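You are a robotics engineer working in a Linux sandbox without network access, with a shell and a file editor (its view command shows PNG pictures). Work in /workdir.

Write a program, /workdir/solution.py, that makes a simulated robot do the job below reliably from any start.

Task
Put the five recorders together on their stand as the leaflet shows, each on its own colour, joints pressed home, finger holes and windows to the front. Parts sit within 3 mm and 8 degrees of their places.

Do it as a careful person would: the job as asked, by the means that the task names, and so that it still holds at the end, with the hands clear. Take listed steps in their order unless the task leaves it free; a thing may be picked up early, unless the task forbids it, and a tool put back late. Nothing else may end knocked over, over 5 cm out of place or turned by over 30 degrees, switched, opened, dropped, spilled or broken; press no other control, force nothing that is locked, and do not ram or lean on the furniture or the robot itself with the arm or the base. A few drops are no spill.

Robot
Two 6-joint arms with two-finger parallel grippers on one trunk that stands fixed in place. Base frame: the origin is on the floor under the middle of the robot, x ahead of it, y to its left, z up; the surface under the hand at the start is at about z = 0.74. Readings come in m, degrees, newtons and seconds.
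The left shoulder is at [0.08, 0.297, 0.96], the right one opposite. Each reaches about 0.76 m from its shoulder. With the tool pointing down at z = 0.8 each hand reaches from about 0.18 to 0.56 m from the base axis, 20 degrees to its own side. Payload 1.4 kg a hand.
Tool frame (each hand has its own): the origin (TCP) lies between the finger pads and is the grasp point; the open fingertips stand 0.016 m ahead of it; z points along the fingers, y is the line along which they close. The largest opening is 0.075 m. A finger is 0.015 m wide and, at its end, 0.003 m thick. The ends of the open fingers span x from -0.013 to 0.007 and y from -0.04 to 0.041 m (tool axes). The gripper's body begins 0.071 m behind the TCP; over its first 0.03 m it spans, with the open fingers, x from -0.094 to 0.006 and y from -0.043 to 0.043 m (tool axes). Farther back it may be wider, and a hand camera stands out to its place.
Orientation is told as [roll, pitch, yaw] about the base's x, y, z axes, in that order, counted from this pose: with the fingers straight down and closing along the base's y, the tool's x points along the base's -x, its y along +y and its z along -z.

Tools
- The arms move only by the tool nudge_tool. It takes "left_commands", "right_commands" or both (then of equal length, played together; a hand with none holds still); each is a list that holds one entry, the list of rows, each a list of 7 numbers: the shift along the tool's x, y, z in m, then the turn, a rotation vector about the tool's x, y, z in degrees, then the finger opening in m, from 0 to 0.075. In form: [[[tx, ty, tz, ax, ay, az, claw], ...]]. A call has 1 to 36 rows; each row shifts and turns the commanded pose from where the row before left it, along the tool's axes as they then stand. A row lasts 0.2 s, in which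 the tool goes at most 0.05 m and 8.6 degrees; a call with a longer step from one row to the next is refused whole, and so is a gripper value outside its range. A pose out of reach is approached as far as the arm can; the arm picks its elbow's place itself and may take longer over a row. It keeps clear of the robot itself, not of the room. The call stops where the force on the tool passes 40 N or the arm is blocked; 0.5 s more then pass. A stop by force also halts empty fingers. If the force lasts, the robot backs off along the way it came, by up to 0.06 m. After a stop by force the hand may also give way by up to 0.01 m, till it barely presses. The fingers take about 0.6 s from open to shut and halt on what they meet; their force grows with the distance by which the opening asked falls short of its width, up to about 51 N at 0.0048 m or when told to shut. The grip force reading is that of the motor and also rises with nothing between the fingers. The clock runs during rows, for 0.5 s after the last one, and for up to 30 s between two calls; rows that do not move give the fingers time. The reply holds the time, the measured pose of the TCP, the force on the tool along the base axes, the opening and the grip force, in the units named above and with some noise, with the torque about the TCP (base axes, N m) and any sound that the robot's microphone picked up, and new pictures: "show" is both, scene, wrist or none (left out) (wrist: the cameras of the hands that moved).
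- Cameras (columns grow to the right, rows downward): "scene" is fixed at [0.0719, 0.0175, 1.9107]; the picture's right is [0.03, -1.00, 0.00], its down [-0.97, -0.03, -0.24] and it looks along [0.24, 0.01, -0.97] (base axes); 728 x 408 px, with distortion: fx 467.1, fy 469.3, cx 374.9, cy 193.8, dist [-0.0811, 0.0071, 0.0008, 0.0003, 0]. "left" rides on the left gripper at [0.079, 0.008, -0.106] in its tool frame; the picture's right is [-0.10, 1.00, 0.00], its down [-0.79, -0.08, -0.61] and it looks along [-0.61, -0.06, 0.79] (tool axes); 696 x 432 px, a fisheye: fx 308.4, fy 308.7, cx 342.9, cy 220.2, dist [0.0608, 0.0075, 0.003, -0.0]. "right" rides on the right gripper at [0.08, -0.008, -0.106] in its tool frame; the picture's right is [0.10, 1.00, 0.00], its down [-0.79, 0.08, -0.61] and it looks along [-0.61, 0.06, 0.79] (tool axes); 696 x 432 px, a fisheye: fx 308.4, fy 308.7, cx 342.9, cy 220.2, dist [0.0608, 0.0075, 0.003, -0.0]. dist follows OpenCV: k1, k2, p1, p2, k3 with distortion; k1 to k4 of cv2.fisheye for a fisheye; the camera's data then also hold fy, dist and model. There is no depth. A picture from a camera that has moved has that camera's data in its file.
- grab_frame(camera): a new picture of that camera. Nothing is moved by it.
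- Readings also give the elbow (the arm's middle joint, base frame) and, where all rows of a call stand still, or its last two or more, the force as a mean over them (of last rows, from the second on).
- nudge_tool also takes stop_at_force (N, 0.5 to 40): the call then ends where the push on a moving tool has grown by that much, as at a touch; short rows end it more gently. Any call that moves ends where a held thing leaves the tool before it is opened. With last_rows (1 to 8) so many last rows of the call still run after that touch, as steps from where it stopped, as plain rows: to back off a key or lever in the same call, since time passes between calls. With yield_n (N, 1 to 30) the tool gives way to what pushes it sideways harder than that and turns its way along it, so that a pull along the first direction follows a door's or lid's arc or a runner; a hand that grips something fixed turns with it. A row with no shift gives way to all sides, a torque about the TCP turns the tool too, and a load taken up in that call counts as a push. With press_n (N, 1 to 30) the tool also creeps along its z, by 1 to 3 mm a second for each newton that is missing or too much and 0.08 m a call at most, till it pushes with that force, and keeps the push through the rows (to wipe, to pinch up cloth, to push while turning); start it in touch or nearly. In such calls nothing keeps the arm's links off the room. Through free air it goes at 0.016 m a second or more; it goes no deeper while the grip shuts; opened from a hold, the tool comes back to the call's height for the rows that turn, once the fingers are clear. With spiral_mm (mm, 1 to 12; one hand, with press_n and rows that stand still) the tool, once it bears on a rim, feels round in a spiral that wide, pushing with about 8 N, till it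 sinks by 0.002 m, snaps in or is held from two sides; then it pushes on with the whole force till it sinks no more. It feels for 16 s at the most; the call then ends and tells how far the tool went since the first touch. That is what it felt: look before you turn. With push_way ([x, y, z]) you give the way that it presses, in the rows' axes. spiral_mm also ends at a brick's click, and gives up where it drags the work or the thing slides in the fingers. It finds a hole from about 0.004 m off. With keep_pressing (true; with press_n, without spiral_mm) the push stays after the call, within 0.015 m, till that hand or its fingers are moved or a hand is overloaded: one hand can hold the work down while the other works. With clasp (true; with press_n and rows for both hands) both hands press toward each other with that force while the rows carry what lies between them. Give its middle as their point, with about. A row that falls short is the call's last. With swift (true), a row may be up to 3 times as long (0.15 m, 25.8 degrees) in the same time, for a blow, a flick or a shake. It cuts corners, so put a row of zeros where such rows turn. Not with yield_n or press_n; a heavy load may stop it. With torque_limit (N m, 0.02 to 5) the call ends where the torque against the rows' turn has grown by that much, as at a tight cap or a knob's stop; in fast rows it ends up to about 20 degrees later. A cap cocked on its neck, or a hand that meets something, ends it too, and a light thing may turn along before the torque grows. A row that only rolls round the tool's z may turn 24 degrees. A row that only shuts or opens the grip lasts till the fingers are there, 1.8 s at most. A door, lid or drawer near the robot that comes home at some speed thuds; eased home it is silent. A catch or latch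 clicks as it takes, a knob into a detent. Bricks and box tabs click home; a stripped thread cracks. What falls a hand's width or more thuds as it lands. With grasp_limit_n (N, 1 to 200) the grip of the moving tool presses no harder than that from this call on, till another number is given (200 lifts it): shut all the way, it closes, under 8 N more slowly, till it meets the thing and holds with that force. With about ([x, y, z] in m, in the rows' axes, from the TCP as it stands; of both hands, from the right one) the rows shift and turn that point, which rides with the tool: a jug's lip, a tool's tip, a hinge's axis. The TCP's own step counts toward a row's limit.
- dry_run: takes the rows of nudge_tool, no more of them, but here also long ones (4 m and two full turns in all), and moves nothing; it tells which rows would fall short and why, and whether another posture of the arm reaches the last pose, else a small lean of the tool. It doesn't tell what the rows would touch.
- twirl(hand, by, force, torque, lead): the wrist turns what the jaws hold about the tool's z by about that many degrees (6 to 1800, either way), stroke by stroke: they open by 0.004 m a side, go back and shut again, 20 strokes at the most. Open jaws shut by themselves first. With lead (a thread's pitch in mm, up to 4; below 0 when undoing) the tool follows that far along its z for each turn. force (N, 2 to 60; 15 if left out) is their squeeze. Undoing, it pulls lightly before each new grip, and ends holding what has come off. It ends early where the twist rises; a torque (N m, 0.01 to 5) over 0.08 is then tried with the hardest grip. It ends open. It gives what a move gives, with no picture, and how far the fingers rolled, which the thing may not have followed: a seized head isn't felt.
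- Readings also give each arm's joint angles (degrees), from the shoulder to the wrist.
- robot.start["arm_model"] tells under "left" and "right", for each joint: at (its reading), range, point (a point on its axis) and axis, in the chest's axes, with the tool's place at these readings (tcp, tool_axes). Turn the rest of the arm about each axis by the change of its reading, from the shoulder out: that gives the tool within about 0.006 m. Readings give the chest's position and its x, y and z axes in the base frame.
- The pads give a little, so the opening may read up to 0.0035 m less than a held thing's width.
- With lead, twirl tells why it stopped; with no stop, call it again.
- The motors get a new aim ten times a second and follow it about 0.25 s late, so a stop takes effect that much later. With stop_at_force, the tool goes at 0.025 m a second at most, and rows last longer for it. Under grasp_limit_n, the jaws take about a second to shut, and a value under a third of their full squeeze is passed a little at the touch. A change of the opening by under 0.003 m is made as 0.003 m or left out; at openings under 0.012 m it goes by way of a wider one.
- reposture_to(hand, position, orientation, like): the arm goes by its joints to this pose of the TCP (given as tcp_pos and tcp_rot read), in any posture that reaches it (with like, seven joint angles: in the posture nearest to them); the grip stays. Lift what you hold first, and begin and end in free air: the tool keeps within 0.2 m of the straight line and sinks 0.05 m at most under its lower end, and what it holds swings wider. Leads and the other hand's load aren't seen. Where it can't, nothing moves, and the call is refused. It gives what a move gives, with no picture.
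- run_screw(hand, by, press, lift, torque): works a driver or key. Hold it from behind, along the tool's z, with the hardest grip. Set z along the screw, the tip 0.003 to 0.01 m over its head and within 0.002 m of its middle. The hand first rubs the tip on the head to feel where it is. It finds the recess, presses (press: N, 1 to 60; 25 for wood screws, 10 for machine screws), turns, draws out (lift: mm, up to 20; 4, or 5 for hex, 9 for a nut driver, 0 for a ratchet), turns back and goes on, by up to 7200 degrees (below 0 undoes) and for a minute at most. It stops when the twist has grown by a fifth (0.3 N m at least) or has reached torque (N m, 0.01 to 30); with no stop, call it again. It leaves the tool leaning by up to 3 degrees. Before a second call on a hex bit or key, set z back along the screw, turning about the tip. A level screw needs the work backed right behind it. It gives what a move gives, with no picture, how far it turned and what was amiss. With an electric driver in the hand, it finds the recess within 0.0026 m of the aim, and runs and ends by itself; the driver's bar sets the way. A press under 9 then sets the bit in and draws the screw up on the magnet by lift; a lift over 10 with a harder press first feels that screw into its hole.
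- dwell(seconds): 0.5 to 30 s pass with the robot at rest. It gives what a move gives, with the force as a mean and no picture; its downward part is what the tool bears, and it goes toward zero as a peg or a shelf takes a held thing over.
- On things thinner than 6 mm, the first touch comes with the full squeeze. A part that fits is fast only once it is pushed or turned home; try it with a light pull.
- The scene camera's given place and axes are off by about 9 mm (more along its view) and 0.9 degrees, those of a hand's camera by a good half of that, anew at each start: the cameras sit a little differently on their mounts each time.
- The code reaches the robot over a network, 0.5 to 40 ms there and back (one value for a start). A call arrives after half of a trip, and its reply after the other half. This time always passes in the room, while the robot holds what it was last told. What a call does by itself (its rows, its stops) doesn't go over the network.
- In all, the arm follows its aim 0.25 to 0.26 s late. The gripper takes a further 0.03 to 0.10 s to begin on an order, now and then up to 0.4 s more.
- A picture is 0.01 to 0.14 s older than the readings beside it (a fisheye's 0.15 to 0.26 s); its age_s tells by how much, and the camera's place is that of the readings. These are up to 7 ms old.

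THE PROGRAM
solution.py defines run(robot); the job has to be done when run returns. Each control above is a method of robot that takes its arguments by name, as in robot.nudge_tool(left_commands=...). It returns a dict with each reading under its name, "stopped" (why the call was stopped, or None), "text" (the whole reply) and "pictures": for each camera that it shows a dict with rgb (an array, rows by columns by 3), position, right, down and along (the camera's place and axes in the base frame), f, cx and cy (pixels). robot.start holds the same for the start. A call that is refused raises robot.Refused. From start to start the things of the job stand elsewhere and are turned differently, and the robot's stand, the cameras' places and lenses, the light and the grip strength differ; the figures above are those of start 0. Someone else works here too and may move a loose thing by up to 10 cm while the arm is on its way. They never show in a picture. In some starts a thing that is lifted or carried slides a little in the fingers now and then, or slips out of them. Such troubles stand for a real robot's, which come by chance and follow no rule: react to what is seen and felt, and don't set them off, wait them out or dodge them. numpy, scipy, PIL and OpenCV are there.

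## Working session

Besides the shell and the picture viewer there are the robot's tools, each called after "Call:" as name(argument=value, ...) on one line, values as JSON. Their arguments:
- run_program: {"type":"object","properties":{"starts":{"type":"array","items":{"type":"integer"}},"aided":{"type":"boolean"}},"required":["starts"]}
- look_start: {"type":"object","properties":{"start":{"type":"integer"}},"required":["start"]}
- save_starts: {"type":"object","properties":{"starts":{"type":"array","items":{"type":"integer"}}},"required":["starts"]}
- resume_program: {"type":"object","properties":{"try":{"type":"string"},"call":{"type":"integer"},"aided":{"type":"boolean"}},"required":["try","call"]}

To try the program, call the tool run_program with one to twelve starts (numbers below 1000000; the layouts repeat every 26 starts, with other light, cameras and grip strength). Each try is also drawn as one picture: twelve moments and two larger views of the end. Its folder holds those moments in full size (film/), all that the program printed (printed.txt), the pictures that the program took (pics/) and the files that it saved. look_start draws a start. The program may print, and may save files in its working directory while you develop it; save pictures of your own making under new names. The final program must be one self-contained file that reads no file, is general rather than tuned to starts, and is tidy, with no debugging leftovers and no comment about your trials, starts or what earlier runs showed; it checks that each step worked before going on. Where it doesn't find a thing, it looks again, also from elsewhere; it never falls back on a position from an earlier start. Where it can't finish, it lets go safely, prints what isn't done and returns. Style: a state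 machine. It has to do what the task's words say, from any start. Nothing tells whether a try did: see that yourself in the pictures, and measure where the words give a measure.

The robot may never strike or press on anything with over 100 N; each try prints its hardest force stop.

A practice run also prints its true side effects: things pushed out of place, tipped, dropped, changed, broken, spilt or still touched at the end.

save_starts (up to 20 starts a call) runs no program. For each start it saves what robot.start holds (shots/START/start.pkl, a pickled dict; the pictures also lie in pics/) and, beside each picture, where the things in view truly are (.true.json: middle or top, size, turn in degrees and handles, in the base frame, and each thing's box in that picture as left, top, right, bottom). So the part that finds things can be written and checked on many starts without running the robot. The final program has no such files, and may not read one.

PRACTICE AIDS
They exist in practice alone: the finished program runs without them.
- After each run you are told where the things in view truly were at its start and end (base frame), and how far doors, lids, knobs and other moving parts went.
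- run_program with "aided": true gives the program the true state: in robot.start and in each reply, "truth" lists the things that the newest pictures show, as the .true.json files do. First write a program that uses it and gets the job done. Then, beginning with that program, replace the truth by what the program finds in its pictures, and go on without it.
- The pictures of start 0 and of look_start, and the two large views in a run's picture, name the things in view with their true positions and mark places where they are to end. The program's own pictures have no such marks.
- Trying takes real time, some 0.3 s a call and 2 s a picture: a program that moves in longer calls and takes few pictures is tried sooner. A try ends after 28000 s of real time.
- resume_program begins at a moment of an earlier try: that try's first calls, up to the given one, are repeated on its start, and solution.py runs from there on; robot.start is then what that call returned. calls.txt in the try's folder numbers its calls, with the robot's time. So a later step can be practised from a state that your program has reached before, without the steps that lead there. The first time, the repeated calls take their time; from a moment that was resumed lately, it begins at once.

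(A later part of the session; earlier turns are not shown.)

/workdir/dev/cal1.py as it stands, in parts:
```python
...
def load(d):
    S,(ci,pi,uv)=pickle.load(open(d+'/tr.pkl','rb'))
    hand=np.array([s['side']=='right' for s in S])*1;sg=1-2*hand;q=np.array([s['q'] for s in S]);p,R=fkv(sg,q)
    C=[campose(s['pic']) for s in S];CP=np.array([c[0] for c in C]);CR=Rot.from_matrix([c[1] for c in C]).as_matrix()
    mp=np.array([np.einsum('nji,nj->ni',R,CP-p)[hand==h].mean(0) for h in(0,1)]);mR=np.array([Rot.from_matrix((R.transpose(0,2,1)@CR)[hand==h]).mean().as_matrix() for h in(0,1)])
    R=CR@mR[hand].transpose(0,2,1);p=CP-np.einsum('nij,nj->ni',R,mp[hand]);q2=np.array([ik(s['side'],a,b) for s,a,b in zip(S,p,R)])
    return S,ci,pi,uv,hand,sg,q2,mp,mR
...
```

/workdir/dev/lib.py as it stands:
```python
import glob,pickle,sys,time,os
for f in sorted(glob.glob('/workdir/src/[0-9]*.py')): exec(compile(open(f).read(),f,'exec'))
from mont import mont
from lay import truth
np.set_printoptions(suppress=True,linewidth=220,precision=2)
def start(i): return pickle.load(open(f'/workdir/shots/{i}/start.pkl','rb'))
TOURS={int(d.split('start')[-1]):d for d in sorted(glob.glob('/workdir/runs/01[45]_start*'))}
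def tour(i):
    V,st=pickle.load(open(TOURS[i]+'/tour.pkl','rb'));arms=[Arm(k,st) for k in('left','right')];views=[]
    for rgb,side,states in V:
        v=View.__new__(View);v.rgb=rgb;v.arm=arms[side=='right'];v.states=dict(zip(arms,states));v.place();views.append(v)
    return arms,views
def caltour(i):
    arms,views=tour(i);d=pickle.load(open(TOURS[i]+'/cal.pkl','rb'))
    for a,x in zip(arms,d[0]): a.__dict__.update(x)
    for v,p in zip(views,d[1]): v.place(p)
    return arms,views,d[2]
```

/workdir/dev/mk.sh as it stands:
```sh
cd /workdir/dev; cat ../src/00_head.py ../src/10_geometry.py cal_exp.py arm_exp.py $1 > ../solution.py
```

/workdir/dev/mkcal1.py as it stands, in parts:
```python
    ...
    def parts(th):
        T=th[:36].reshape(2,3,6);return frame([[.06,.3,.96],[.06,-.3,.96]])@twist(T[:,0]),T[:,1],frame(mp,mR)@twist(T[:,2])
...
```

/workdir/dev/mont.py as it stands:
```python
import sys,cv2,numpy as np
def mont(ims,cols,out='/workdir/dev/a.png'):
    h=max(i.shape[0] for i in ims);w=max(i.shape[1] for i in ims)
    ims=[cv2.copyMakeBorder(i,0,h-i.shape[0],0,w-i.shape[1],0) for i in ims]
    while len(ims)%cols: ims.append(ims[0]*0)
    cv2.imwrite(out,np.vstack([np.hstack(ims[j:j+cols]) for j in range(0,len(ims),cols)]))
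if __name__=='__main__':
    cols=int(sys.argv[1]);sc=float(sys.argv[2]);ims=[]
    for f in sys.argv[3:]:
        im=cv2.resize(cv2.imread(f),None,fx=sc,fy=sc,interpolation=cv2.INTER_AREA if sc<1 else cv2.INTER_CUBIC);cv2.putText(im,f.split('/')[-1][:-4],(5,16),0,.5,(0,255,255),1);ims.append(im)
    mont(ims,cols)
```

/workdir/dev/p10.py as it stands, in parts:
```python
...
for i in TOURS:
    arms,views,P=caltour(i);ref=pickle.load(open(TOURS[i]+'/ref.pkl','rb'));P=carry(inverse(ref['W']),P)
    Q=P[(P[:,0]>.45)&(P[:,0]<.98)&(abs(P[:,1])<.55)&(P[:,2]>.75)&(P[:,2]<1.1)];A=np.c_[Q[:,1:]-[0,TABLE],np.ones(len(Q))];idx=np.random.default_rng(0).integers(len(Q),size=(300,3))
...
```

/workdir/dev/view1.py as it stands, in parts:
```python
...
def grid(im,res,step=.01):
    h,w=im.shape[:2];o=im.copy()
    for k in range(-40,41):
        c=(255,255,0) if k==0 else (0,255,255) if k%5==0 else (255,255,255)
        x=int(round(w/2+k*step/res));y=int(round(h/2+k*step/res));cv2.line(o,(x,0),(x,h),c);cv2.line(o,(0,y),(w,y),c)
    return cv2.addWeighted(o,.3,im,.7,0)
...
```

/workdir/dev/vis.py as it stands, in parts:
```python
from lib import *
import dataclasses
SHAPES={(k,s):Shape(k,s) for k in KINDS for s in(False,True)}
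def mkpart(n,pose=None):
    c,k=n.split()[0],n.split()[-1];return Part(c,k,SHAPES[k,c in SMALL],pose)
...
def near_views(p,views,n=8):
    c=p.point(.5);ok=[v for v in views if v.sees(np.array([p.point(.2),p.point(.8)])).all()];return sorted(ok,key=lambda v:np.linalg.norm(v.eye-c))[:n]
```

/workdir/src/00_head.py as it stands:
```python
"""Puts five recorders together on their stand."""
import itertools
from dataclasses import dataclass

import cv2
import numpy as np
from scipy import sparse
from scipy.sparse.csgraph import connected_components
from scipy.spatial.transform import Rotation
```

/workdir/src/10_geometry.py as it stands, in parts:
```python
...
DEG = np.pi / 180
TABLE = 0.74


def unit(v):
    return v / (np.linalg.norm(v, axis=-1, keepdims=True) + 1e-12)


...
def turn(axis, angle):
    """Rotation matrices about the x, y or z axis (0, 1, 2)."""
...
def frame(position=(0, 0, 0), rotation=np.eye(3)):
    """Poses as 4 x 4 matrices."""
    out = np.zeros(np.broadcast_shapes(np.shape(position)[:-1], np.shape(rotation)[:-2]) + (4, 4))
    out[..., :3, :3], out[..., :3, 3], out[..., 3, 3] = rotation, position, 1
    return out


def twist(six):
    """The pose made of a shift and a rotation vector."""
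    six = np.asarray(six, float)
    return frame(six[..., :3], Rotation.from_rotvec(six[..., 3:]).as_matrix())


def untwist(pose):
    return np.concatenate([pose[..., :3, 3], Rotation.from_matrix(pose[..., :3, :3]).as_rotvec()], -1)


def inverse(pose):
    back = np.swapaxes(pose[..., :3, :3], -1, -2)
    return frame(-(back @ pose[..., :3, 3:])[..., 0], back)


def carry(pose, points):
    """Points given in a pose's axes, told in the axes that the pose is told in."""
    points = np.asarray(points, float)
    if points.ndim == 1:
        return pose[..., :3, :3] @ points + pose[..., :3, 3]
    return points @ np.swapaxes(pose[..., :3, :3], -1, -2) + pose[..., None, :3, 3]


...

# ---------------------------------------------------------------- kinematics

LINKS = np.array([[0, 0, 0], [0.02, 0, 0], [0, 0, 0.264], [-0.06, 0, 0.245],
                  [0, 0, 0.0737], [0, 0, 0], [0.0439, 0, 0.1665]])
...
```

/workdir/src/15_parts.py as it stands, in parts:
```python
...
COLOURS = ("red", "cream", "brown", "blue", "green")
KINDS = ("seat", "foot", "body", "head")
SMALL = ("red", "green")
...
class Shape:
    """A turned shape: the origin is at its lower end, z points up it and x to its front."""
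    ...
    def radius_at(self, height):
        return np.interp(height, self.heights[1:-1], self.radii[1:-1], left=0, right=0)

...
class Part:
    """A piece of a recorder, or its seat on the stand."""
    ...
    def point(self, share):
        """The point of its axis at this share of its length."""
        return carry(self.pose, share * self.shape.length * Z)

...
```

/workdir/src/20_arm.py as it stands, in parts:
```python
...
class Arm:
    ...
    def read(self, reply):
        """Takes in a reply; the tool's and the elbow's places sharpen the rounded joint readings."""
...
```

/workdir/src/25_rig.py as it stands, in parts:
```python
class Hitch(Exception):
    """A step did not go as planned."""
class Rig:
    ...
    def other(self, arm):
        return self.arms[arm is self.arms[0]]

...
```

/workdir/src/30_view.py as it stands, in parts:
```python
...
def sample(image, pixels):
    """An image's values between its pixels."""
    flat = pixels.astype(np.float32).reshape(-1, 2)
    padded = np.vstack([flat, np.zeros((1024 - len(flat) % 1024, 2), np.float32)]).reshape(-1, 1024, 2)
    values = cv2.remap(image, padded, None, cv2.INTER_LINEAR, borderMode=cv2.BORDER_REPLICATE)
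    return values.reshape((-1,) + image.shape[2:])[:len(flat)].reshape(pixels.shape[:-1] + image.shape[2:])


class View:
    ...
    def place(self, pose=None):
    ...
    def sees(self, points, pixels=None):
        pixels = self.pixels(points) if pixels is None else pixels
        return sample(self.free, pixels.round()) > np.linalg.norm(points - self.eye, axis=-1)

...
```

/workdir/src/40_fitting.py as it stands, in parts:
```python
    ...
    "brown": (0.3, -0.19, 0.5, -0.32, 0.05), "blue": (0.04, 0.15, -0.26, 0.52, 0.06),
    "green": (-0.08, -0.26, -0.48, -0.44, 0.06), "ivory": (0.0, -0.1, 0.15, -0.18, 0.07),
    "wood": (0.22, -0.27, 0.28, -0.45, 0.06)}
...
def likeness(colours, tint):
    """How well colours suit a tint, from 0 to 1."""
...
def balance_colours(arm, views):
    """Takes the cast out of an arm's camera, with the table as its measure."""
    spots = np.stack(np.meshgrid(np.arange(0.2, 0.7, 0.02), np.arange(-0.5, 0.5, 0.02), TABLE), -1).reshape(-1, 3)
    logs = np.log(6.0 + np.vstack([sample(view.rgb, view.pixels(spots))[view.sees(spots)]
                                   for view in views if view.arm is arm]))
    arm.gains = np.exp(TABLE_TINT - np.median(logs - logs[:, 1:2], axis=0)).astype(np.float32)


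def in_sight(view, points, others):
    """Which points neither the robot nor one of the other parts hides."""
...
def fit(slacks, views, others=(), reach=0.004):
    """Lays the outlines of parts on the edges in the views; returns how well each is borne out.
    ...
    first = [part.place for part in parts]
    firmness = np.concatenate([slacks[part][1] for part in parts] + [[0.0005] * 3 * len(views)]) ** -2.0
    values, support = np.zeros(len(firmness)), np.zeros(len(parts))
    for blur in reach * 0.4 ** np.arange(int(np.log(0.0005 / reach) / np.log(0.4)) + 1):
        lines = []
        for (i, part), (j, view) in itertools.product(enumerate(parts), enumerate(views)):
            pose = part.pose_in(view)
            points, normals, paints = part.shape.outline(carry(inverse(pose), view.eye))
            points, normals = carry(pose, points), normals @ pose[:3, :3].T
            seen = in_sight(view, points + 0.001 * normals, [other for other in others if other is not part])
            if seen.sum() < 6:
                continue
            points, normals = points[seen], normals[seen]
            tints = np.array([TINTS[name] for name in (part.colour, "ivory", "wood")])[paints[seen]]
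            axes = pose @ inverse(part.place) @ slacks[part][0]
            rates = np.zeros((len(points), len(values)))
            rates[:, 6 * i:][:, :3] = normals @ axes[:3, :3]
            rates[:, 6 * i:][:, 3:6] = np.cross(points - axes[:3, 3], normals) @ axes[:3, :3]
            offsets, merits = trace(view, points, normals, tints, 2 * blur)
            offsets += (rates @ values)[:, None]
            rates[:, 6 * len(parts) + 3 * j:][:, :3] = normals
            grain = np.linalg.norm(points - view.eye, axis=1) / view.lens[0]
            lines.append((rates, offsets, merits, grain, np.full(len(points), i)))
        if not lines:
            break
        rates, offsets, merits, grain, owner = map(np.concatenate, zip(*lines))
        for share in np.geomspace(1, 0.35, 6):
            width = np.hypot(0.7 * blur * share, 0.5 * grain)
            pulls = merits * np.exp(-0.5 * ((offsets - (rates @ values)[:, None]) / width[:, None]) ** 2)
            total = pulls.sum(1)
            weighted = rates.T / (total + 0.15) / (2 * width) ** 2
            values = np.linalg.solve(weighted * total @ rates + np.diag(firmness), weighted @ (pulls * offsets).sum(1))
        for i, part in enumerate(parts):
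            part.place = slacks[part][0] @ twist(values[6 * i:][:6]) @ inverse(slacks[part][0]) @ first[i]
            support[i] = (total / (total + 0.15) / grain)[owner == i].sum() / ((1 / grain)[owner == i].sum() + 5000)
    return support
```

View /workdir/dev/a.png

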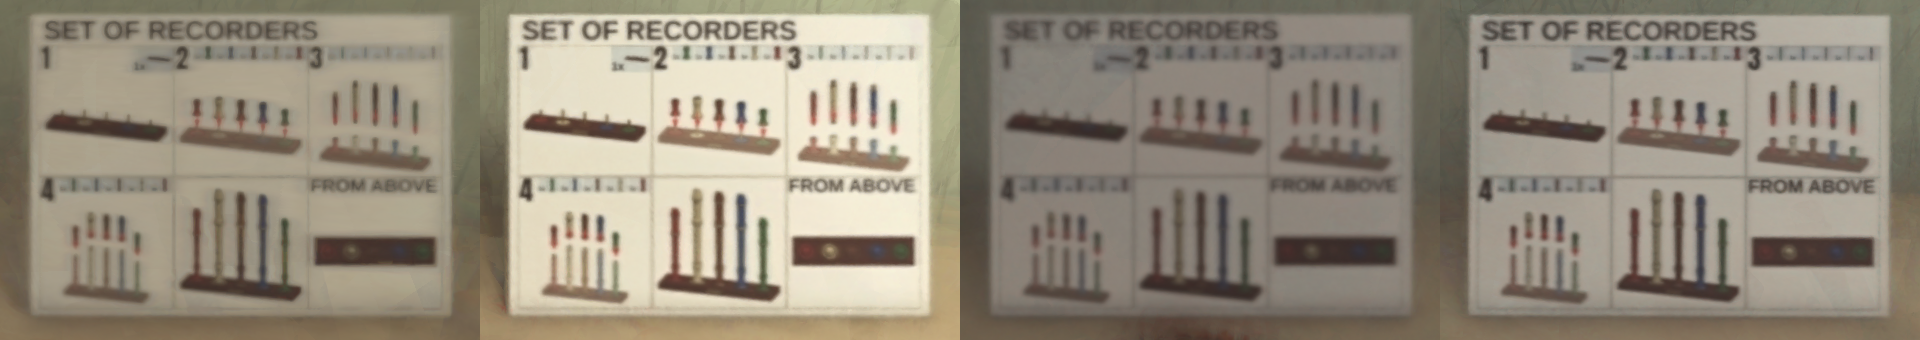

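```bash
cd /workdir/src; cat > 45_search.py <<'E'


# -------------------------------------------------------------------- search

CELL, LAYER = 0.005, 0.018
LAYERS = TABLE + 0.012 + LAYER * np.arange(8)
TABLE_CORNERS = np.array([[0.13, -0.69], [0.88, 0.69]])


def colour_maps(view):
    """For each pixel, how much it looks like a part of each colour."""
    colours = cv2.GaussianBlur(view.rgb * view.arm.gains, (0, 0), 1.0)
    maps = {colour: likeness(colours, np.float32(TINTS[colour])) for colour in COLOURS}
    # The table is cream too, so cream counts only beside a crisp edge between cream and cream.
    light = np.log(colours.mean(-1) + 25)
    edges = np.hypot(cv2.Sobel(light, -1, 1, 0), cv2.Sobel(light, -1, 0, 1)) / 8
    edges = np.clip((edges - cv2.blur(edges, (11, 11)) - 0.003) / 0.008, 0, 1)
    edges = cv2.blur(edges * cv2.erode(maps["cream"], np.ones((7, 7))), (3, 3))
    maps["cream"] *= np.minimum(1.5 * cv2.dilate(edges, cv2.getStructuringElement(cv2.MORPH_ELLIPSE, (21, 21))), 1)
    return np.dstack(list(maps.values()))


class Votes:
    """How strongly some views speak for each colour, on a grid in the space over the table."""

    def __init__(self, views, corners=TABLE_CORNERS):
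        axes = [np.arange(low, high, CELL) for low, high in np.transpose(corners)]
        self.grid = np.stack(np.meshgrid(*axes, LAYERS, indexing="ij"), -1).astype(np.float32)
        self.votes = np.zeros(self.grid.shape[:3] + (len(COLOURS),), np.float32)
        total = np.full(self.grid.shape[:3] + (1,), 1.5, np.float32)
        for view in views:
            pixels = view.pixels(self.grid)
            seen = view.sees(self.grid, pixels)
            weight = 1 / (0.05 + ((self.grid[seen] - view.eye) ** 2).sum(-1, keepdims=True))
            self.votes[seen] += weight * sample(colour_maps(view), pixels[seen])
            total[seen] += weight
        self.votes /= total

    def at(self, colour, points):
        cells = np.rint((points - self.grid[0, 0, 0]) / [CELL, CELL, LAYER]).astype(int)
        cells = np.moveaxis(np.clip(cells, 0, np.array(self.grid.shape[:3]) - 1), -1, 0)
        return self.votes[(*cells, COLOURS.index(colour))]

    def strike(self, solid, margin):
        """Takes away the votes for the room that something known fills."""
        near = solid.near(self.grid, margin)
        self.votes[near] *= solid.distance(self.grid[near])[:, None] > margin

    def guesses(self, part, count):
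        """The likeliest poses of a part, standing and lying."""
        length, own = part.shape.length, self.votes[..., COLOURS.index(part.colour)]
        contrast = cv2.blur(own, (3, 3)) - cv2.blur(own, (15, 15))
        along = np.linspace(-0.38, 0.38, 7)[:, None] * length * Z
        about = 0.03 * turn(2, np.arange(8) * np.pi / 4)[..., 0]
        beside = np.vstack([along + 0.027 * X, along - 0.027 * X, np.outer([-1, 1] * 3, Z) * (length / 2 + 0.008)])
        lying = turn(2, np.arange(18) * np.pi / 18) @ turn(0, np.pi / 2)
        for layer, height, axes, around in [(2, TABLE + length / 2 + 0.004, np.eye(3)[None], about),
                                            (0, TABLE + part.shape.radius, lying, beside),
                                            (2, TABLE + part.shape.radius + 0.022, lying, beside)]:
            cells = np.argsort(-contrast[..., layer], axis=None)[:1200]
            middles = self.grid[..., 0, :].reshape(-1, 3)[cells] * [1, 1, 0] + height * Z
            poses = frame(middles[:, None], axes).reshape(-1, 4, 4)
            inside = np.sqrt(self.at(part.colour, carry(poses, along))).mean(1) ** 2
            scores = inside - 0.8 * self.at(part.colour, carry(poses, around)).mean(1)
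            for _ in range(count):
                best = scores.argmax()
                yield scores[best], poses[best] @ frame(-length / 2 * Z)
                scores[np.linalg.norm(poses[:, :3, 3] - poses[best, :3, 3], axis=1) < 0.022] = -1

    def stand(self):
        """The likeliest pose of the stand: x points to its front."""
        middles = self.grid[..., 0, :].reshape(-1, 1, 3)
        found = []
        for axes in turn(2, np.pi + np.arange(-12, 13, 3) * DEG):
            scores = sum(self.at(colour, middles + (seat + 0.013 * np.array([X, Y, -X, -Y])) @ axes.T).sum(1)
                         for colour, seat in zip(COLOURS, SEATS))
            found.append((scores.max(), frame([*middles[scores.argmax(), 0, :2], TABLE + STAND_SIZE[2]], axes)))
        return max(found, key=lambda each: each[0])[1]
E
cat >> 15_parts.py <<'E'

    @property
    def solid(self):
        radius = self.shape.radius_at(0.01) if self.kind == "seat" else self.shape.radius
        return Solid(self.pose @ frame(self.shape.length / 2 * Z), self.shape.length / 2 * Z, radius)

    @property
    def bottom(self):
        return carry(self.pose, self.shape.rings)[..., 2].min()


STAND_SIZE = np.array([0.09, 0.38, 0.0243])
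BOARD_SIZE = np.array([0.184, 0.124, 0.016])
SEATS = np.outer(np.arange(-2, 3), 0.074 * Y)                     # in the stand's axes
E
cat >> 10_geometry.py <<'E'
E
python3 - <<'E'
s=open('10_geometry.py').read()
s=s.replace('''

# ---------------------------------------------------------------- kinematics''','''

class Solid:
    """A box, widened by a radius round its z axis: so also a cylinder."""

    def __init__(self, pose, half, radius=0.0):
        self.pose, self.half, self.radius = pose, np.asarray(half), radius
        self.extent = np.abs(pose[:3, :3]) @ (self.half + [radius, radius, 0])

    def near(self, points, margin):
        (x, y, z), reach = self.pose[:3, 3], self.extent + margin
        return ((np.abs(points[..., 0] - x) < reach[0]) & (np.abs(points[..., 1] - y) < reach[1])
                & (np.abs(points[..., 2] - z) < reach[2]))

    def distance(self, points):
        x, y, z = np.moveaxis(np.abs((points - self.pose[:3, 3]) @ self.pose[:3, :3]) - self.half, -1, 0)
        flat = np.where((x > 0) & (y > 0), np.hypot(x, y), np.maximum(x, y)) - self.radius
        return np.where((flat > 0) & (z > 0), np.hypot(flat, z), np.maximum(flat, z))


# ---------------------------------------------------------------- kinematics''')
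open('10_geometry.py','w').write(s)
s=open('00_head.py').read()
s=s.replace('import dataclass\n','import dataclass, replace\n')
open('00_head.py','w').write(s)
E
cat > 50_scene.py <<'E'


# --------------------------------------------------------------------- scene

SEEN = 0.42                                                       # support from which a fit is believed


def loose(part, shift, rise, tilt, spin=0.001):
    """The freedom, for fit(), of a part that rests somewhere."""
    if part.upright:
        return frame(part.point(0)), [shift, shift, rise, tilt, tilt, spin]
    across = unit(np.cross(part.pose[:3, 2], Z))
    axes = np.column_stack([across, np.cross(part.pose[:3, 2], across), part.pose[:3, 2]])
    return frame(part.point(0.5), axes), [shift, rise, shift, tilt, 20 * shift, spin]


class Scene:
    """What is known of the things on the table."""

    def __init__(self):
        shapes = {(kind, small): Shape(kind, small) for kind in KINDS for small in (False, True)}
        self.parts = {(colour, kind): Part(colour, kind, shapes[kind, colour in SMALL])
                      for kind in ("seat", "body", "head", "foot") for colour in COLOURS}
        self.fixtures = {"table": Solid(frame((0.5, 0, TABLE - 0.1)), (1, 2, 0.1)),
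                         "plate": Solid(frame((0, 0, 0.8225)), (0.15, 0.515, 0.0325)),
                         "trunk": Solid(frame((0, 0, 1.2)), (0.09, 0.2, 0.4))}

    def of_kind(self, kind):
        return [self.parts[colour, kind] for colour in COLOURS]

    @property
    def known(self):
        return [part for part in self.parts.values() if part.place is not None]

    def nearest(self, part, views, count=7):
        """The closest views of a part."""
        probes, others = carry(part.pose, np.outer([0.15, 0.5, 0.85], Z) * part.shape.length), self.known
        seeing = [view for view in views if in_sight(view, probes, [p for p in others if p is not part]).sum() > 1]
        return sorted(seeing, key=lambda view: np.linalg.norm(view.eye - probes[1]))[:count]

    def find_leaflet(self, points):
        """The leaflet is the plane on the table that bears most of the matched spots."""
        points = points[Solid(frame((0.72, 0, 0.93)), (0.28, 0.6, 0.17)).near(points, 0)]
        if len(points) < 30:
            raise Hitch("no leaflet is seen")
        terms = np.column_stack([points[:, 1:], np.ones(len(points))])
        picks = np.random.default_rng(0).integers(len(points), size=(300, 3))
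        near = np.abs(points[:, 0] - (np.linalg.pinv(terms[picks]) @ points[picks, :1])[..., 0] @ terms.T) < 0.003
        near = near[near.sum(1).argmax()]
        back = unit(np.r_[1, -np.linalg.lstsq(terms[near], points[near, 0], rcond=None)[0][:2]])
        axes = np.column_stack([back, unit(np.cross(Z, back)), np.cross(back, unit(np.cross(Z, back)))])
        low, high = (points[near] @ axes).min(0) - [0, 0.008, 0.04], (points[near] @ axes).max(0) + [0.12, 0.008, 0.01]
        self.fixtures["leaflet"] = Solid(frame(axes @ (low + high) / 2, axes), (high - low) / 2)

    def find_stand(self, votes, views):
        stand, seats = votes.stand(), self.of_kind("seat")
        for seat, spot in zip(seats, SEATS):
            seat.place = stand @ frame(spot)
        support = np.array([fit({seat: loose(seat, 0.01, 0.01, 0.001)}, self.nearest(seat, views), reach=0.012)[0]
                            for seat in seats])
        if np.median(support) < 0.3:
            raise Hitch("the stand is not seen")
        spots = np.array([seat.point(0) for seat in seats])
        row = np.median([unit(b - a) for a, b in itertools.combinations(spots, 2)], axis=0)
        axes = turn(2, np.arctan2(-row[0], row[1]))
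        stand = frame(np.median(spots - SEATS @ axes.T, axis=0), axes)
        for seat, spot in zip(seats, SEATS):
            seat.place = stand @ frame(spot)
        self.fixtures["stand"] = Solid(stand @ frame(-STAND_SIZE / 2 * Z), STAND_SIZE / 2)

    def find_board(self):
        """The drying board lies under the bodies that stand on its pegs."""
        spots = np.array([body.point(0) for body in self.of_kind("body")])
        (x, y), (first, second), angle = cv2.minAreaRect(np.float32(spots[:, :2]))
        axes = turn(2, (angle + 90 * (first < second)) * DEG)
        self.fixtures["board"] = Solid(frame((x, y, TABLE + BOARD_SIZE[2] / 2), axes), BOARD_SIZE / 2)
        for colour, spot in zip(COLOURS, spots):
            self.fixtures[colour + " peg"] = Solid(frame(spot + 0.014 * Z), 0.014 * Z, 0.005)

    def find(self, parts, votes, views):
        """Looks for parts wherever their colours show."""
        for part in parts:
            part.place = None
        for name in ("stand", "leaflet"):
            votes.strike(self.fixtures[name], 0.007)
        for part in self.known:
            votes.strike(part.solid, 0.004)
        for part in parts:
            best = SEEN
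            for score, pose in sorted(votes.guesses(part, 5), key=lambda guess: -guess[0])[:9]:
                flipped = pose @ frame(part.shape.length * Z, turn(1, np.pi))
                for start in [pose] if pose[2, 2] > 0.9 else [pose, flipped]:
                    trial = replace(part, place=start)
                    near = self.nearest(trial, views)
                    support = fit({trial: loose(trial, 0.01, 0.01, 0.05, 0.1)}, near, self.known, 0.014)[0]
                    if DEBUG is not None: DEBUG.append((str(part), score, support, trial.place))
                    if len(near) > 1 and support > best:
                        best, found = support, trial.place
                if best > SEEN + 0.12:
                    break
            if best > SEEN:
                part.place = found
                votes.strike(part.solid, 0.004)

    def slope(self):
        """The motion that lays the plane on which the parts rest onto the table's."""
        floors = {"seat": STAND_SIZE[2], "body": BOARD_SIZE[2]}
        terms = np.array([[*part.point(0.5)[:2], 1] for part in self.known])
        heights = np.array([(part.point(0)[2] if part.upright else part.point(0.4)[2] - part.shape.radius)
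                            - floors.get(part.kind, 0) - TABLE for part in self.known])
        weights = np.ones(len(terms))
        for _ in range(20):
            plane = np.linalg.lstsq(terms * weights[:, None], heights * weights, rcond=None)[0]
            weights = 1 / np.hypot(terms @ plane - heights, 0.001)
        return frame((TABLE - plane[2]) * Z) @ twist([0, 0, 0, -plane[1], plane[0], 0]) @ frame(-TABLE * Z)
E
cd ../dev; cat > t_find.py <<'E'
import lib
from vis import *
for i in map(int,sys.argv[1:]):
    arms,views,P=caltour(i);ref=pickle.load(open(TOURS[i]+'/ref.pkl','rb'))['parts'];t=time.time();sc=Scene()
    for a in arms: balance_colours(a,views)
    for k in range(2):
        lib.DEBUG=D=[]
        votes=Votes(views);t1=time.time()-t;sc.find_leaflet(P);sc.find_stand(votes,views);sc.find([p for p in sc.parts.values() if p.kind!='seat'],votes,views)
        err=lambda n,pose:np.linalg.norm(carry(pose,[0*Z,.05*Z])-carry(ref[n],[0*Z,.05*Z]),axis=1).max()
        good=[d[2] for d in D if err(d[0],d[3])<.002];bad=sorted([(round(d[2],2),d[0],round(err(d[0],d[3])*1e3)) for d in D if err(d[0],d[3])>=.002])[-2:]
        print(i,k,'wrong',[str(p) for p in sc.parts.values() if p.place is None or err(str(p),p.place)>.002],len(D),'good %.2f'%min(good),*[f'{a} {b} {c}mm' for a,b,c in bad],'t %.1f %.1f'%(t1,time.time()-t))
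        M=sc.slope();P=carry(M,P);ref={n:M@p for n,p in ref.items()}
        for a in arms: a.base=M@a.base
        for v in views: v.place(M@v.pose)
        W=M@(W if k else pickle.load(open(TOURS[i]+'/ref.pkl','rb'))['W'])
    print('   level',untwist(W)[3:5]/DEG,(carry(W,[.45,0,.74])[2]-.74)*1e3)
E
(python3 t_find.py 0 1 4 6 9 11 >a.txt & python3 t_find.py 13 18 20 21 22 24 > b.txt; wait); cat a.txt b.txt
```

```text
0 0 wrong ['green body', 'cream foot'] 80 good 0.46 0.42 brown head 96mm 0.45 green head 74mm t 1.8 6.7
0 1 wrong ['green body', 'cream foot'] 81 good 0.46 0.33 blue head 110mm 0.33 green head 90mm t 8.5 13.3
   level [ 0.03 -0.01] 0.1911755466916798
1 0 wrong ['cream foot'] 91 good 0.52 0.44 brown head 96mm 0.46 blue head 95mm t 1.7 7.9
1 1 wrong ['cream body', 'cream foot'] 101 good 0.50 0.4 green foot 781mm 0.45 blue head 95mm t 9.9 16.3
   level [-0.   -0.03] 0.1564333653660821
4 0 wrong ['cream foot'] 76 good 0.52 0.39 brown head 96mm 0.42 green head 74mm t 1.9 6.8
4 1 wrong ['cream foot'] 57 good 0.54 0.32 blue head 120mm 0.38 green head 77mm t 8.8 13.0
   level [0.04 0.05] 0.1221604221444128
6 0 wrong ['cream foot'] 142 good 0.51 0.44 green head 73mm 0.45 green head 72mm t 1.9 10.3
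6 1 wrong ['cream foot'] 139 good 0.51 0.45 blue head 96mm 0.45 green head 73mm t 12.3 20.3
   level [ 0.02 -0.03] 0.18753869439147586
9 0 wrong [] 50 good 0.53 0.46 blue head 96mm 0.46 green head 74mm t 2.0 6.1
9 1 wrong [] 59 good 0.53 0.45 red head 74mm 0.46 blue head 96mm t 8.1 12.7
   level [0.01 0.01] 0.1595181428557524
11 0 wrong ['cream foot'] 77 good 0.49 0.38 green foot 717mm 0.39 green foot 719mm t 2.0 7.2
11 1 wrong ['cream foot'] 85 good 0.49 0.35 cream head 100mm 0.38 blue head 102mm t 9.1 14.6
   level [ 0.02 -0.01] 0.24496713417121452
13 0 wrong [] 65 good 0.56 0.44 green head 74mm 0.45 blue head 96mm t 1.7 5.8
13 1 wrong [] 61 good 0.56 0.44 green head 74mm 0.45 blue head 96mm t 7.4 11.3
   level [0.02 0.03] 0.26686389913799236
18 0 wrong ['green body', 'cream foot'] 135 good 0.52 0.43 green head 74mm 0.44 green head 74mm t 1.7 9.3
18 1 wrong ['cream foot'] 132 good 0.52 0.44 green head 74mm 0.44 green head 74mm t 11.3 19.0
   level [ 0.03 -0.  ] 0.1485366596678528
20 0 wrong ['green body', 'cream foot'] 103 good 0.51 0.39 green foot 598mm 0.48 green head 73mm t 2.0 8.3
20 1 wrong ['green body', 'cream foot'] 99 good 0.51 0.39 green foot 590mm 0.48 green head 73mm t 10.2 16.4
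   level [0.01 0.01] 0.3851634724888475
21 0 wrong [] 98 good 0.50 0.42 red head 74mm 0.42 red head 74mm t 1.9 8.3
21 1 wrong [] 96 good 0.50 0.42 red head 74mm 0.42 red head 74mm t 10.2 16.5
   level [-0.   -0.01] 0.17778473185936505
22 0 wrong [] 84 good 0.52 0.33 green head 82mm 0.41 cream head 3mm t 2.1 8.1
22 1 wrong ['cream body', 'cream foot'] 88 good 0.52 0.4 cream head 8mm 0.41 red head 75mm t 10.2 16.1
   level [ 0.03 -0.22] 0.058628689645345844
24 0 wrong ['cream foot'] 88 good 0.46 0.37 brown head 96mm 0.43 green head 74mm t 2.0 7.8
24 1 wrong ['cream foot'] 85 good 0.47 0.37 brown head 96mm 0.43 green head 74mm t 9.8 15.5
   level [-0.    0.05] 0.21296317603392012
```

```bash
cd /workdir/dev; cat > t_find2.py <<'E'
import lib
from vis import *
for i,names in((0,['green body','cream foot']),(20,['green body','cream foot']),(4,['cream foot'])):
    arms,views,P=caltour(i);ref=pickle.load(open(TOURS[i]+'/ref.pkl','rb'))['parts'];sc=Scene();lib.DEBUG=D=[]
    for a in arms: balance_colours(a,views)
    votes=Votes(views);sc.find_leaflet(P);sc.find_stand(votes,views);sc.find([p for p in sc.parts.values() if p.kind!='seat'],votes,views)
    for n in names:
        p=mkpart(n,ref[n]);print(i,n,ref[n][:3,3],votes.at(p.colour,np.array([p.point(s) for s in np.linspace(.12,.88,7)])))
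        for d in [d for d in D if d[0]==n][:9:2]: print('   %.2f %.2f'%d[1:3],d[3][:3,3],d[3][2,2].round(1))
E
python3 t_find2.py
```

```text
0 green body [ 0.41 -0.34  0.75] [0.33 0.39 0.34 0.44 0.6  0.52 0.  ]
   0.74 0.28 [0.29 0.45 0.75] 0.0
   0.54 0.26 [0.28 0.46 0.75] 0.0
   0.52 0.18 [0.3  0.42 0.75] 0.1
   0.47 0.26 [0.29 0.45 0.75] 0.0
   0.39 0.14 [ 0.23 -0.37  0.77] 0.0
0 cream foot [ 0.33 -0.45  0.74] [0.81 0.81 0.81 0.7  0.7  0.66 0.66]
   0.49 0.24 [0.44 0.35 0.76] 0.0
   0.47 0.22 [ 0.32 -0.44  0.75] -0.1
   0.46 0.12 [0.48 0.25 0.75] -0.0
   0.44 0.15 [0.47 0.35 0.76] 0.0
   0.42 0.17 [ 0.3  -0.46  0.78] 0.1
20 green body [ 0.43 -0.33  0.75] [0.34 0.37 0.41 0.46 0.46 0.73 0.05]
   0.72 0.28 [0.46 0.55 0.75] 0.0
   0.56 0.28 [0.44 0.55 0.76] -0.1
   0.54 0.24 [0.47 0.53 0.75] 0.0
   0.50 0.23 [0.45 0.56 0.75] -0.0
   0.47 0.23 [0.47 0.54 0.76] 0.1
20 cream foot [0.36 0.01 0.74] [0.88 0.88 0.88 0.88 0.89 0.89 0.65]
   0.68 0.23 [0.4  0.21 0.77] 0.0
   0.62 0.27 [0.38 0.19 0.77] -0.0
   0.61 0.21 [0.43 0.19 0.75] -0.0
   0.59 0.22 [0.44 0.22 0.75] 0.0
   0.58 0.24 [0.41 0.17 0.75] 0.0
4 cream foot [ 0.29 -0.52  0.74] [0.67 0.67 0.75 0.75 0.76 0.76 0.56]
   0.61 0.21 [0.34 0.31 0.78] -0.1
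   0.55 0.18 [0.32 0.31 0.77] -0.0
   0.54 0.21 [0.33 0.33 0.77] -0.0
   0.49 0.25 [0.37 0.3  0.77] 0.0
   0.47 0.21 [ 0.27 -0.53  0.74] 1.0
```

```bash
cd /workdir/src; python3 - <<'E'
s=open('40_fitting.py').read()
s=s.replace('(-0.08, -0.26, -0.48, -0.44, 0.06)','(-0.03, -0.29, -0.48, -0.42, 0.065)')
s=s.replace('''            points, normals = carry(pose, points), normals @ pose[:3, :3].T
''','''            quarters = 4 * i + (points[:, 2] / part.shape.length * 3.99).astype(int)
            points, normals = carry(pose, points), normals @ pose[:3, :3].T
''')
s=s.replace('np.full(len(points), i)))','quarters[seen]))').replace('grain, owner = map','grain, quarters = map')
s=s.replace('''            support[i] = (total / (total + 0.15) / grain)[owner == i].sum() / ((1 / grain)[owner == i].sum() + 5000)
''','''        sought, met = (np.bincount(quarters, share / grain, 4 * len(parts)).reshape(-1, 4)
                       for share in (1, total / (total + 0.15)))
        support = sought.sum(1) / ((sought * (sought + 10000) / (met + 5000)).sum(1) + 10000)
''')
open('40_fitting.py','w').write(s)
s=open('45_search.py').read()
s=s.replace('''        near = solid.near(self.grid, margin)
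        self.votes[near] *= solid.distance(self.grid[near])[:, None] > margin
''','''        margins = margin + 0.012 * (np.array(COLOURS) == "cream")
        near = solid.near(self.grid, margins.max())
        self.votes[near] *= solid.distance(self.grid[near])[:, None] > margins
''')
s=s.replace('''            for _ in range(count):
                best = scores.argmax()
                yield scores[best], ''','''            for rank in range(count):
                best = scores.argmax()
                yield scores[best] / (1 + rank), ''')
open('45_search.py','w').write(s)
E
cd ../dev; (python3 t_find.py 0 1 4 6 9 11 >a.txt & python3 t_find.py 13 18 20 21 22 24 > b.txt; wait); cat a.txt b.txt | grep -v level
```

```text
0 0 wrong ['cream foot'] 68 good 0.46 0.32 blue head 110mm 0.35 brown head 96mm t 1.8 6.2
0 1 wrong [] 70 good 0.46 0.32 blue head 110mm 0.36 green head 74mm t 7.9 12.6
1 0 wrong [] 75 good 0.49 0.37 brown head 96mm 0.38 cream head 102mm t 1.9 6.6
1 1 wrong [] 73 good 0.48 0.38 cream head 97mm 0.38 cream head 102mm t 8.5 13.0
4 0 wrong [] 79 good 0.50 0.35 red foot 205mm 0.35 red foot 208mm t 1.6 6.1
4 1 wrong ['cream foot'] 74 good 0.50 0.35 red foot 205mm 0.35 red foot 208mm t 7.8 12.1
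6 0 wrong [] 138 good 0.48 0.39 green foot 990mm 0.42 green foot 991mm t 1.6 9.6
6 1 wrong [] 138 good 0.49 0.38 green foot 991mm 0.4 green foot 991mm t 11.5 19.3
9 0 wrong [] 43 good 0.53 0.4 blue head 96mm 0.4 green head 74mm t 1.8 5.2
9 1 wrong [] 45 good 0.53 0.4 green head 74mm 0.42 red head 74mm t 7.1 10.9
11 0 wrong [] 86 good 0.49 0.33 cream head 100mm 0.4 cream body 7mm t 1.9 7.5
11 1 wrong [] 86 good 0.49 0.33 cream head 100mm 0.35 blue head 102mm t 9.3 14.9
13 0 wrong [] 43 good 0.55 0.37 blue head 96mm 0.38 green head 74mm t 1.9 5.4
13 1 wrong [] 43 good 0.55 0.36 blue head 96mm 0.38 green head 74mm t 7.4 11.0
18 0 wrong [] 124 good 0.51 0.34 cream head 100mm 0.39 green head 74mm t 1.8 8.3
18 1 wrong [] 124 good 0.51 0.35 red foot 266mm 0.39 green head 74mm t 10.0 16.4
20 0 wrong [] 93 good 0.49 0.4 green foot 599mm 0.41 green head 73mm t 1.8 7.0
20 1 wrong [] 90 good 0.49 0.38 blue head 9mm 0.41 green head 73mm t 8.7 13.9
21 0 wrong [] 75 good 0.49 0.36 red head 74mm 0.39 green head 74mm t 1.9 6.8
21 1 wrong [] 75 good 0.49 0.36 red head 74mm 0.39 green head 75mm t 8.7 13.6
22 0 wrong [] 52 good 0.51 0.32 blue head 120mm 0.32 cream head 113mm t 1.9 5.8
22 1 wrong [] 57 good 0.51 0.38 cream head 7mm 0.38 red head 74mm t 7.7 12.0
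24 0 wrong ['cream foot'] 88 good 0.46 0.34 blue foot 249mm 0.39 green head 74mm t 1.9 7.5
24 1 wrong ['cream foot'] 87 good 0.46 0.34 blue foot 249mm 0.39 green head 74mm t 9.4 15.1
```

```bash
cd /workdir/dev; sed -i "s/for i,names in.*/for i,names in((0,['cream foot']),(24,['cream foot']),(6,['green foot'])):/; s/\[:9:2\]/[:14]/; s/d\[3\]\[:3,3\],/(d[3][:3,3]*1e3).round(),/; s/ref\[n\]\[:3,3\],/(ref[n][:3,3]*1e3).round(),/; s/if d\[0\]==n\]/if d[0]==n and (d[3][2,2]>.8 or d[2]>.35)]/" t_find2.py; python3 t_find2.py
```

```text
0 cream foot [ 332. -451.  735.] [0.81 0.81 0.81 0.7  0.7  0.66 0.66]
   0.39 0.25 [ 315. -459.  746.] 1.0
   0.18 0.16 [446. 287. 746.] 1.0
   0.11 0.19 [ 437. -237.  743.] 1.0
24 cream foot [ 422. -562.  743.] [0.86 0.86 0.87 0.87 0.8  0.8  0.73]
   0.46 0.18 [432. 323. 735.] 1.0
   0.23 0.16 [415. 245. 732.] 1.0
   0.14 0.18 [416. 266. 734.] 1.0
6 green foot [ 346. -559.  738.] [0. 0. 0. 0. 0. 0. 0.]
   0.68 0.52 [ 346. -559.  737.] 1.0
   0.24 0.39 [734. 352. 745.] 0.0
   0.24 0.42 [779. 321. 747.] -0.0
   0.15 0.52 [ 346. -559.  737.] 1.0
   0.10 0.22 [ 490. -465.  757.] 1.0
```

```bash
cd /workdir/src; python3 - <<'E'
s=open('40_fitting.py').read()
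s=s.replace('(met + 5000)','(met + 3500)')
open('40_fitting.py','w').write(s)
s=open('45_search.py').read()
s=s.replace('''        self.votes /= total

    def at(self, colour, points):''','''        self.votes /= total
        self.open = np.ones(self.grid.shape[:3], bool)

    def at(self, colour, points, anywhere=True):''')
s=s.replace("return self.votes[(*cells, COLOURS.index(colour))]","return self.votes[(*cells, COLOURS.index(colour))] * (anywhere | self.open[tuple(cells)])")
a=s.index('        """Takes away the votes');b=s.index('    def guesses')
s=s[:a]+'''        """Rules out the room that something known fills."""
        near = solid.near(self.grid, margin)
        self.open[near] &= solid.distance(self.grid[near]) > margin

'''+s[b:]
s=s.replace("contrast = cv2.blur(own, (3, 3)) - cv2.blur(own, (15, 15))","contrast = (cv2.blur(own, (3, 3)) - cv2.blur(own, (17, 17))) * self.open")
s=s.replace("about = 0.03 * turn(2, np.arange(8) * np.pi / 4)[..., 0]","about = turn(2, np.arange(12) * np.pi / 6)[..., 0] * ([[0.03], [0.05]] * 6)\n        core = np.vstack([along + 0.007 * side for side in (X, Y, -X, -Y)])")
s=s.replace("along + 0.027 * X, along - 0.027 * X","along + 0.032 * X, along - 0.032 * X")
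s=s.replace("self.at(part.colour, carry(poses, along))","self.at(part.colour, carry(poses, core), False)")
open('45_search.py','w').write(s)
s=open('50_scene.py').read()
a=s.index('        for part in parts:\n            best = SEEN');b=s.index('    def slope')
s=s[:a]+'''        for part in parts:
            guesses = [pose for _, pose in sorted(votes.guesses(part, 5), key=lambda guess: -guess[0])[:8]]
            guesses += [frame(0.01 * side) @ pose for pose in guesses[:3] for side in (X, Y, -X, -Y)]
            best = (SEEN, None)
            for guess in guesses:
                best = max(best, *self.try_out(part, guess, views), key=lambda result: result[0])
                if best[0] > SEEN + 0.06:
                    break
            part.place = best[1]
            if part.place is not None:
                votes.strike(part.solid, 0.004)

    def try_out(self, part, guess, views):
        """Fits from a guessed pose, both ways round if it is a lying one: their support and pose."""
        flipped = guess @ frame(part.shape.length * Z, turn(1, np.pi))
        for start in [guess] if guess[2, 2] > 0.9 else [guess, flipped]:
            trial = replace(part, place=start)
            near = self.nearest(trial, views)
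            support = fit({trial: loose(trial, 0.01, 0.007, 0.05, 0.1)}, near, self.known, 0.014)[0]
            apart = all(other.solid.distance(trial.point(0.5)) > 0.003 for other in self.known if other.kind != "seat")
            yield support * (apart and len(near) > 1), trial.place

'''+s[b:]
open('50_scene.py','w').write(s)
E
cd ../dev; python3 - <<'E'
s=open('t_find.py').read()
s=s.replace("for i in map(","""_t=Scene.try_out
def spy(s,p,g,v):
    for r in _t(s,p,g,v): D.append((str(p),0,*r));yield r
Scene.try_out=spy
for i in map(""")
open('t_find.py','w').write(s)
E
(python3 t_find.py 0 1 4 6 9 11 >a.txt & python3 t_find.py 13 18 20 21 22 24 > b.txt; wait); cat a.txt b.txt | grep -v level
```

```text
0 0 wrong ['cream head'] 67 good 0.50 0.31 cream foot 11mm 0.35 green head 74mm t 2.1 8.1
0 1 wrong ['cream head'] 83 good 0.48 0.28 red head 92mm 0.34 green head 74mm t 10.2 17.0
1 0 wrong [] 69 good 0.47 0.37 cream head 102mm 0.38 cream head 6mm t 2.0 7.9
1 1 wrong [] 69 good 0.47 0.37 cream head 102mm 0.46 cream foot 4mm t 10.1 15.9
4 0 wrong [] 34 good 0.49 0.3 red head 74mm 0.39 green head 74mm t 2.0 6.3
4 1 wrong [] 36 good 0.49 0.3 red head 74mm 0.39 green head 74mm t 8.4 12.5
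6 0 wrong [] 34 good 0.48 0.34 green head 73mm 0.34 red head 74mm t 1.9 5.8
6 1 wrong [] 30 good 0.48 0.33 brown head 119mm 0.35 red head 74mm t 7.7 11.4
9 0 wrong [] 28 good 0.52 0.39 blue head 96mm 0.39 green head 74mm t 1.9 5.4
9 1 wrong [] 32 good 0.52 0.39 green head 74mm 0.41 red head 74mm t 7.3 11.1
11 0 wrong [] 46 good 0.47 0.32 cream foot 11mm 0.35 green head 74mm t 2.0 6.3
11 1 wrong [] 46 good 0.47 0.32 cream foot 9mm 0.35 green head 74mm t 8.2 12.7
13 0 wrong [] 38 good 0.54 0.35 green head 74mm 0.36 blue head 96mm t 2.1 6.7
13 1 wrong [] 38 good 0.54 0.35 blue head 96mm 0.35 green head 74mm t 8.8 13.1
18 0 wrong [] 43 good 0.50 0.35 cream head 6mm 0.38 green head 74mm t 2.0 6.6
18 1 wrong [] 41 good 0.50 0.33 cream head 103mm 0.37 green head 74mm t 8.6 13.2
20 0 wrong [] 39 good 0.48 0.33 brown head 120mm 0.39 green head 73mm t 2.1 6.3
20 1 wrong [] 37 good 0.48 0.32 brown head 120mm 0.39 green head 73mm t 8.2 12.3
21 0 wrong [] 30 good 0.48 0.36 cream head 101mm 0.38 green head 74mm t 2.0 6.0
21 1 wrong [] 30 good 0.48 0.36 cream head 101mm 0.38 green head 74mm t 8.0 11.7
22 0 wrong [] 36 good 0.50 0.31 cream head 120mm 0.35 blue head 97mm t 2.0 6.1
22 1 wrong [] 36 good 0.50 0.32 blue head 109mm 0.37 red head 74mm t 8.0 12.1
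24 0 wrong [] 97 good 0.45 0.33 cream head 8mm 0.38 green head 74mm t 1.8 8.7
24 1 wrong [] 97 good 0.45 0.38 green head 74mm 0.45 brown head 2mm t 10.7 17.7
```

```bash
cd /workdir/src; python3 - <<'E'
s=open('50_scene.py').read()
s=s.replace("""            guesses += [frame(0.01 * side) @ pose for pose in guesses[:3] for side in (X, Y, -X, -Y)]
""","""            for pose in (guesses[:1] + guesses[:3]) * 7:
                middle = frame(carry(pose, part.shape.length / 2 * Z))
                guesses.append(middle @ twist(DICE.normal(0, [0.012, 0.012, 0, 0, 0, 0.15])) @ inverse(middle) @ pose)
""").replace("np.random.default_rng(0).","DICE.")
open('50_scene.py','w').write(s)
s=open('10_geometry.py').read()
s=s.replace("TABLE = 0.74\n","TABLE = 0.74\nDICE = np.random.default_rng(0)\n")
open('10_geometry.py','w').write(s)
E
cd ../dev; cat > t_find2.py <<'E'
import lib
from vis import *
_t=Scene.try_out
def spy(s,p,g,v):
    for r in _t(s,p,g,v):
        if str(p)==n: print('%.2f'%r[0],*[(carry(inverse(ref[n])@q,[0*Z,p.shape.length*Z])*1e3).round().ravel() for q in(g,r[1])])
        yield r
Scene.try_out=spy
i,n=0,'cream head'
arms,views,P=caltour(i);ref=pickle.load(open(TOURS[i]+'/ref.pkl','rb'))['parts'];sc=Scene()
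for a in arms: balance_colours(a,views)
votes=Votes(views);sc.find_leaflet(P);sc.find_stand(votes,views);sc.find([p for p in sc.parts.values() if p.kind!='seat'],votes,views)
E
python3 t_find2.py | head -40
```

```text
0.16 [-443.  -22.  785. -347.  -18.  709.] [-442.  -30.  776. -342.  -24.  707.]
0.13 [-443.  -22.  785. -347.  -18.  709.] [-349.  -15.  703. -444.  -21.  780.]
0.14 [-433.    0.  784. -352.    5.  693.] [-433.    8.  785. -358.    3.  689.]
0.14 [-433.    0.  784. -352.    5.  693.] [-359.   -0.  687. -419.   -6.  793.]
0.17 [-427.  -33.  761. -432.   89.  763.] [-426.  -29.  762. -432.   93.  754.]
0.20 [-34.   5.  42.  23.   6. 149.] [-23.  10.  29.  16. -12. 142.]
0.22 [-34.   5.  42.  23.   6. 149.] [ 13.  -7. 172.  -5.   5.  52.]
0.16 [-469.   -1.  762. -349.    4.  744.] [-477.    8.  771. -360.    4.  738.]
0.13 [-469.   -1.  762. -349.    4.  744.] [-348.    2.  743. -469.   -5.  758.]
0.21 [-227.  -22.  583. -231.  100.  585.] [-222.  -12.  585. -232.  109.  595.]
0.16 [-405.  -19.  689. -430.  -22.  809.] [-394.  -14.  690. -439.  -18.  803.]
0.16 [-405.  -19.  689. -430.  -22.  809.] [-436.  -20.  807. -401.  -11.  690.]
0.17 [-439.   -0.  773. -375.    4.  670.] [-437.    3.  768. -368.    7.  667.]
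0.15 [-439.   -0.  773. -375.    4.  670.] [-374.   10.  674. -448.   -2.  771.]
0.14 [-441.  -23.  818. -349.  -18.  738.] [-452.  -18.  822. -361.  -17.  740.]
0.15 [-441.  -23.  818. -349.  -18.  738.] [-359.  -20.  732. -435.  -27.  827.]
0.15 [-440.  -22.  791. -341.  -17.  721.] [-442.  -15.  786. -340.  -15.  719.]
0.13 [-440.  -22.  791. -341.  -17.  721.] [-347.  -14.  704. -424.  -16.  799.]
0.16 [-462.   -1.  755. -371.    4.  674.] [-460.   -6.  760. -365.   -3.  684.]
0.17 [-462.   -1.  755. -371.    4.  674.] [-370.    7.  677. -454.   -1.  764.]
0.15 [-454.  -34.  755. -459.   88.  757.] [-446.  -41.  754. -460.   80.  765.]
0.16 [-443.  -22.  786. -344.  -18.  715.] [-442.  -29.  775. -338.  -16.  713.]
0.14 [-443.  -22.  786. -344.  -18.  715.] [-345.  -13.  705. -443.  -16.  777.]
0.16 [-459.  -23.  785. -361.  -18.  712.] [-467.  -27.  790. -367.  -23.  721.]
0.16 [-459.  -23.  785. -361.  -18.  712.] [-366.  -26.  720. -464.  -31.  792.]
0.16 [-418.    1.  781. -347.    5.  682.] [-407.   -5.  779. -350.   -0.  671.]
0.13 [-418.    1.  781. -347.    5.  682.] [-349.   -2.  683. -424.    4.  779.]
0.17 [-418.  -32.  756. -423.   90.  758.] [-408.  -36.  750. -424.   84.  757.]
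0.16 [-435.  -22.  785. -333.  -17.  718.] [-428.  -24.  780. -327.  -17.  712.]
0.14 [-435.  -22.  785. -333.  -17.  718.] [-330.  -17.  704. -425.  -17.  781.]
0.14 [-453.  -23.  788. -367.  -18.  702.] [-457.  -25.  792. -367.  -19.  709.]
0.16 [-453.  -23.  788. -367.  -18.  702.] [-370.  -25.  708. -456.  -28.  794.]
0.18 [-426.    0.  783. -367.    4.  677.] [-416.   -3.  780. -368.    4.  668.]
0.16 [-426.    0.  783. -367.    4.  677.] [-368.    6.  669. -419.    2.  780.]
0.16 [-426.  -33.  774. -431.   89.  776.] [-424.  -45.  777. -426.   77.  779.]
0.16 [-443.  -22.  786. -349.  -18.  709.] [-442.  -31.  776. -342.  -24.  707.]
0.13 [-443.  -22.  786. -349.  -18.  709.] [-351.  -14.  704. -445.  -20.  781.]
0.17 [-432.  -22.  761. -335.  -17.  686.] [-423.  -31.  758. -325.  -23.  685.]
0.17 [-432.  -22.  761. -335.  -17.  686.] [-321.  -29.  684. -417.  -36.  759.]
0.15 [-424.    0.  796. -363.    4.  690.] [-411.    1.  797. -373.    9.  682.]
```

```bash
cd /workdir/dev; cat > t_find2.py <<'E'
from vis import *
arms,views,P=caltour(0);ref=pickle.load(open(TOURS[0]+'/ref.pkl','rb'))['parts']
for a in arms: balance_colours(a,views)
votes=Votes(views);im=cv2.resize((votes.votes[::-1,::-1,:3,1]*255).astype(np.uint8),None,fx=2.5,fy=2.5);ims=[im]
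for v in near_views(mkpart('cream head',ref['cream head']),views,5):
    m=colour_maps(v)[...,1];o=v.rgb[...,::-1].copy();o[...,0]=m*255;ims.append(o[:380])
mont(ims,3)
E
python3 t_find2.py
```

```text
(no output)
```

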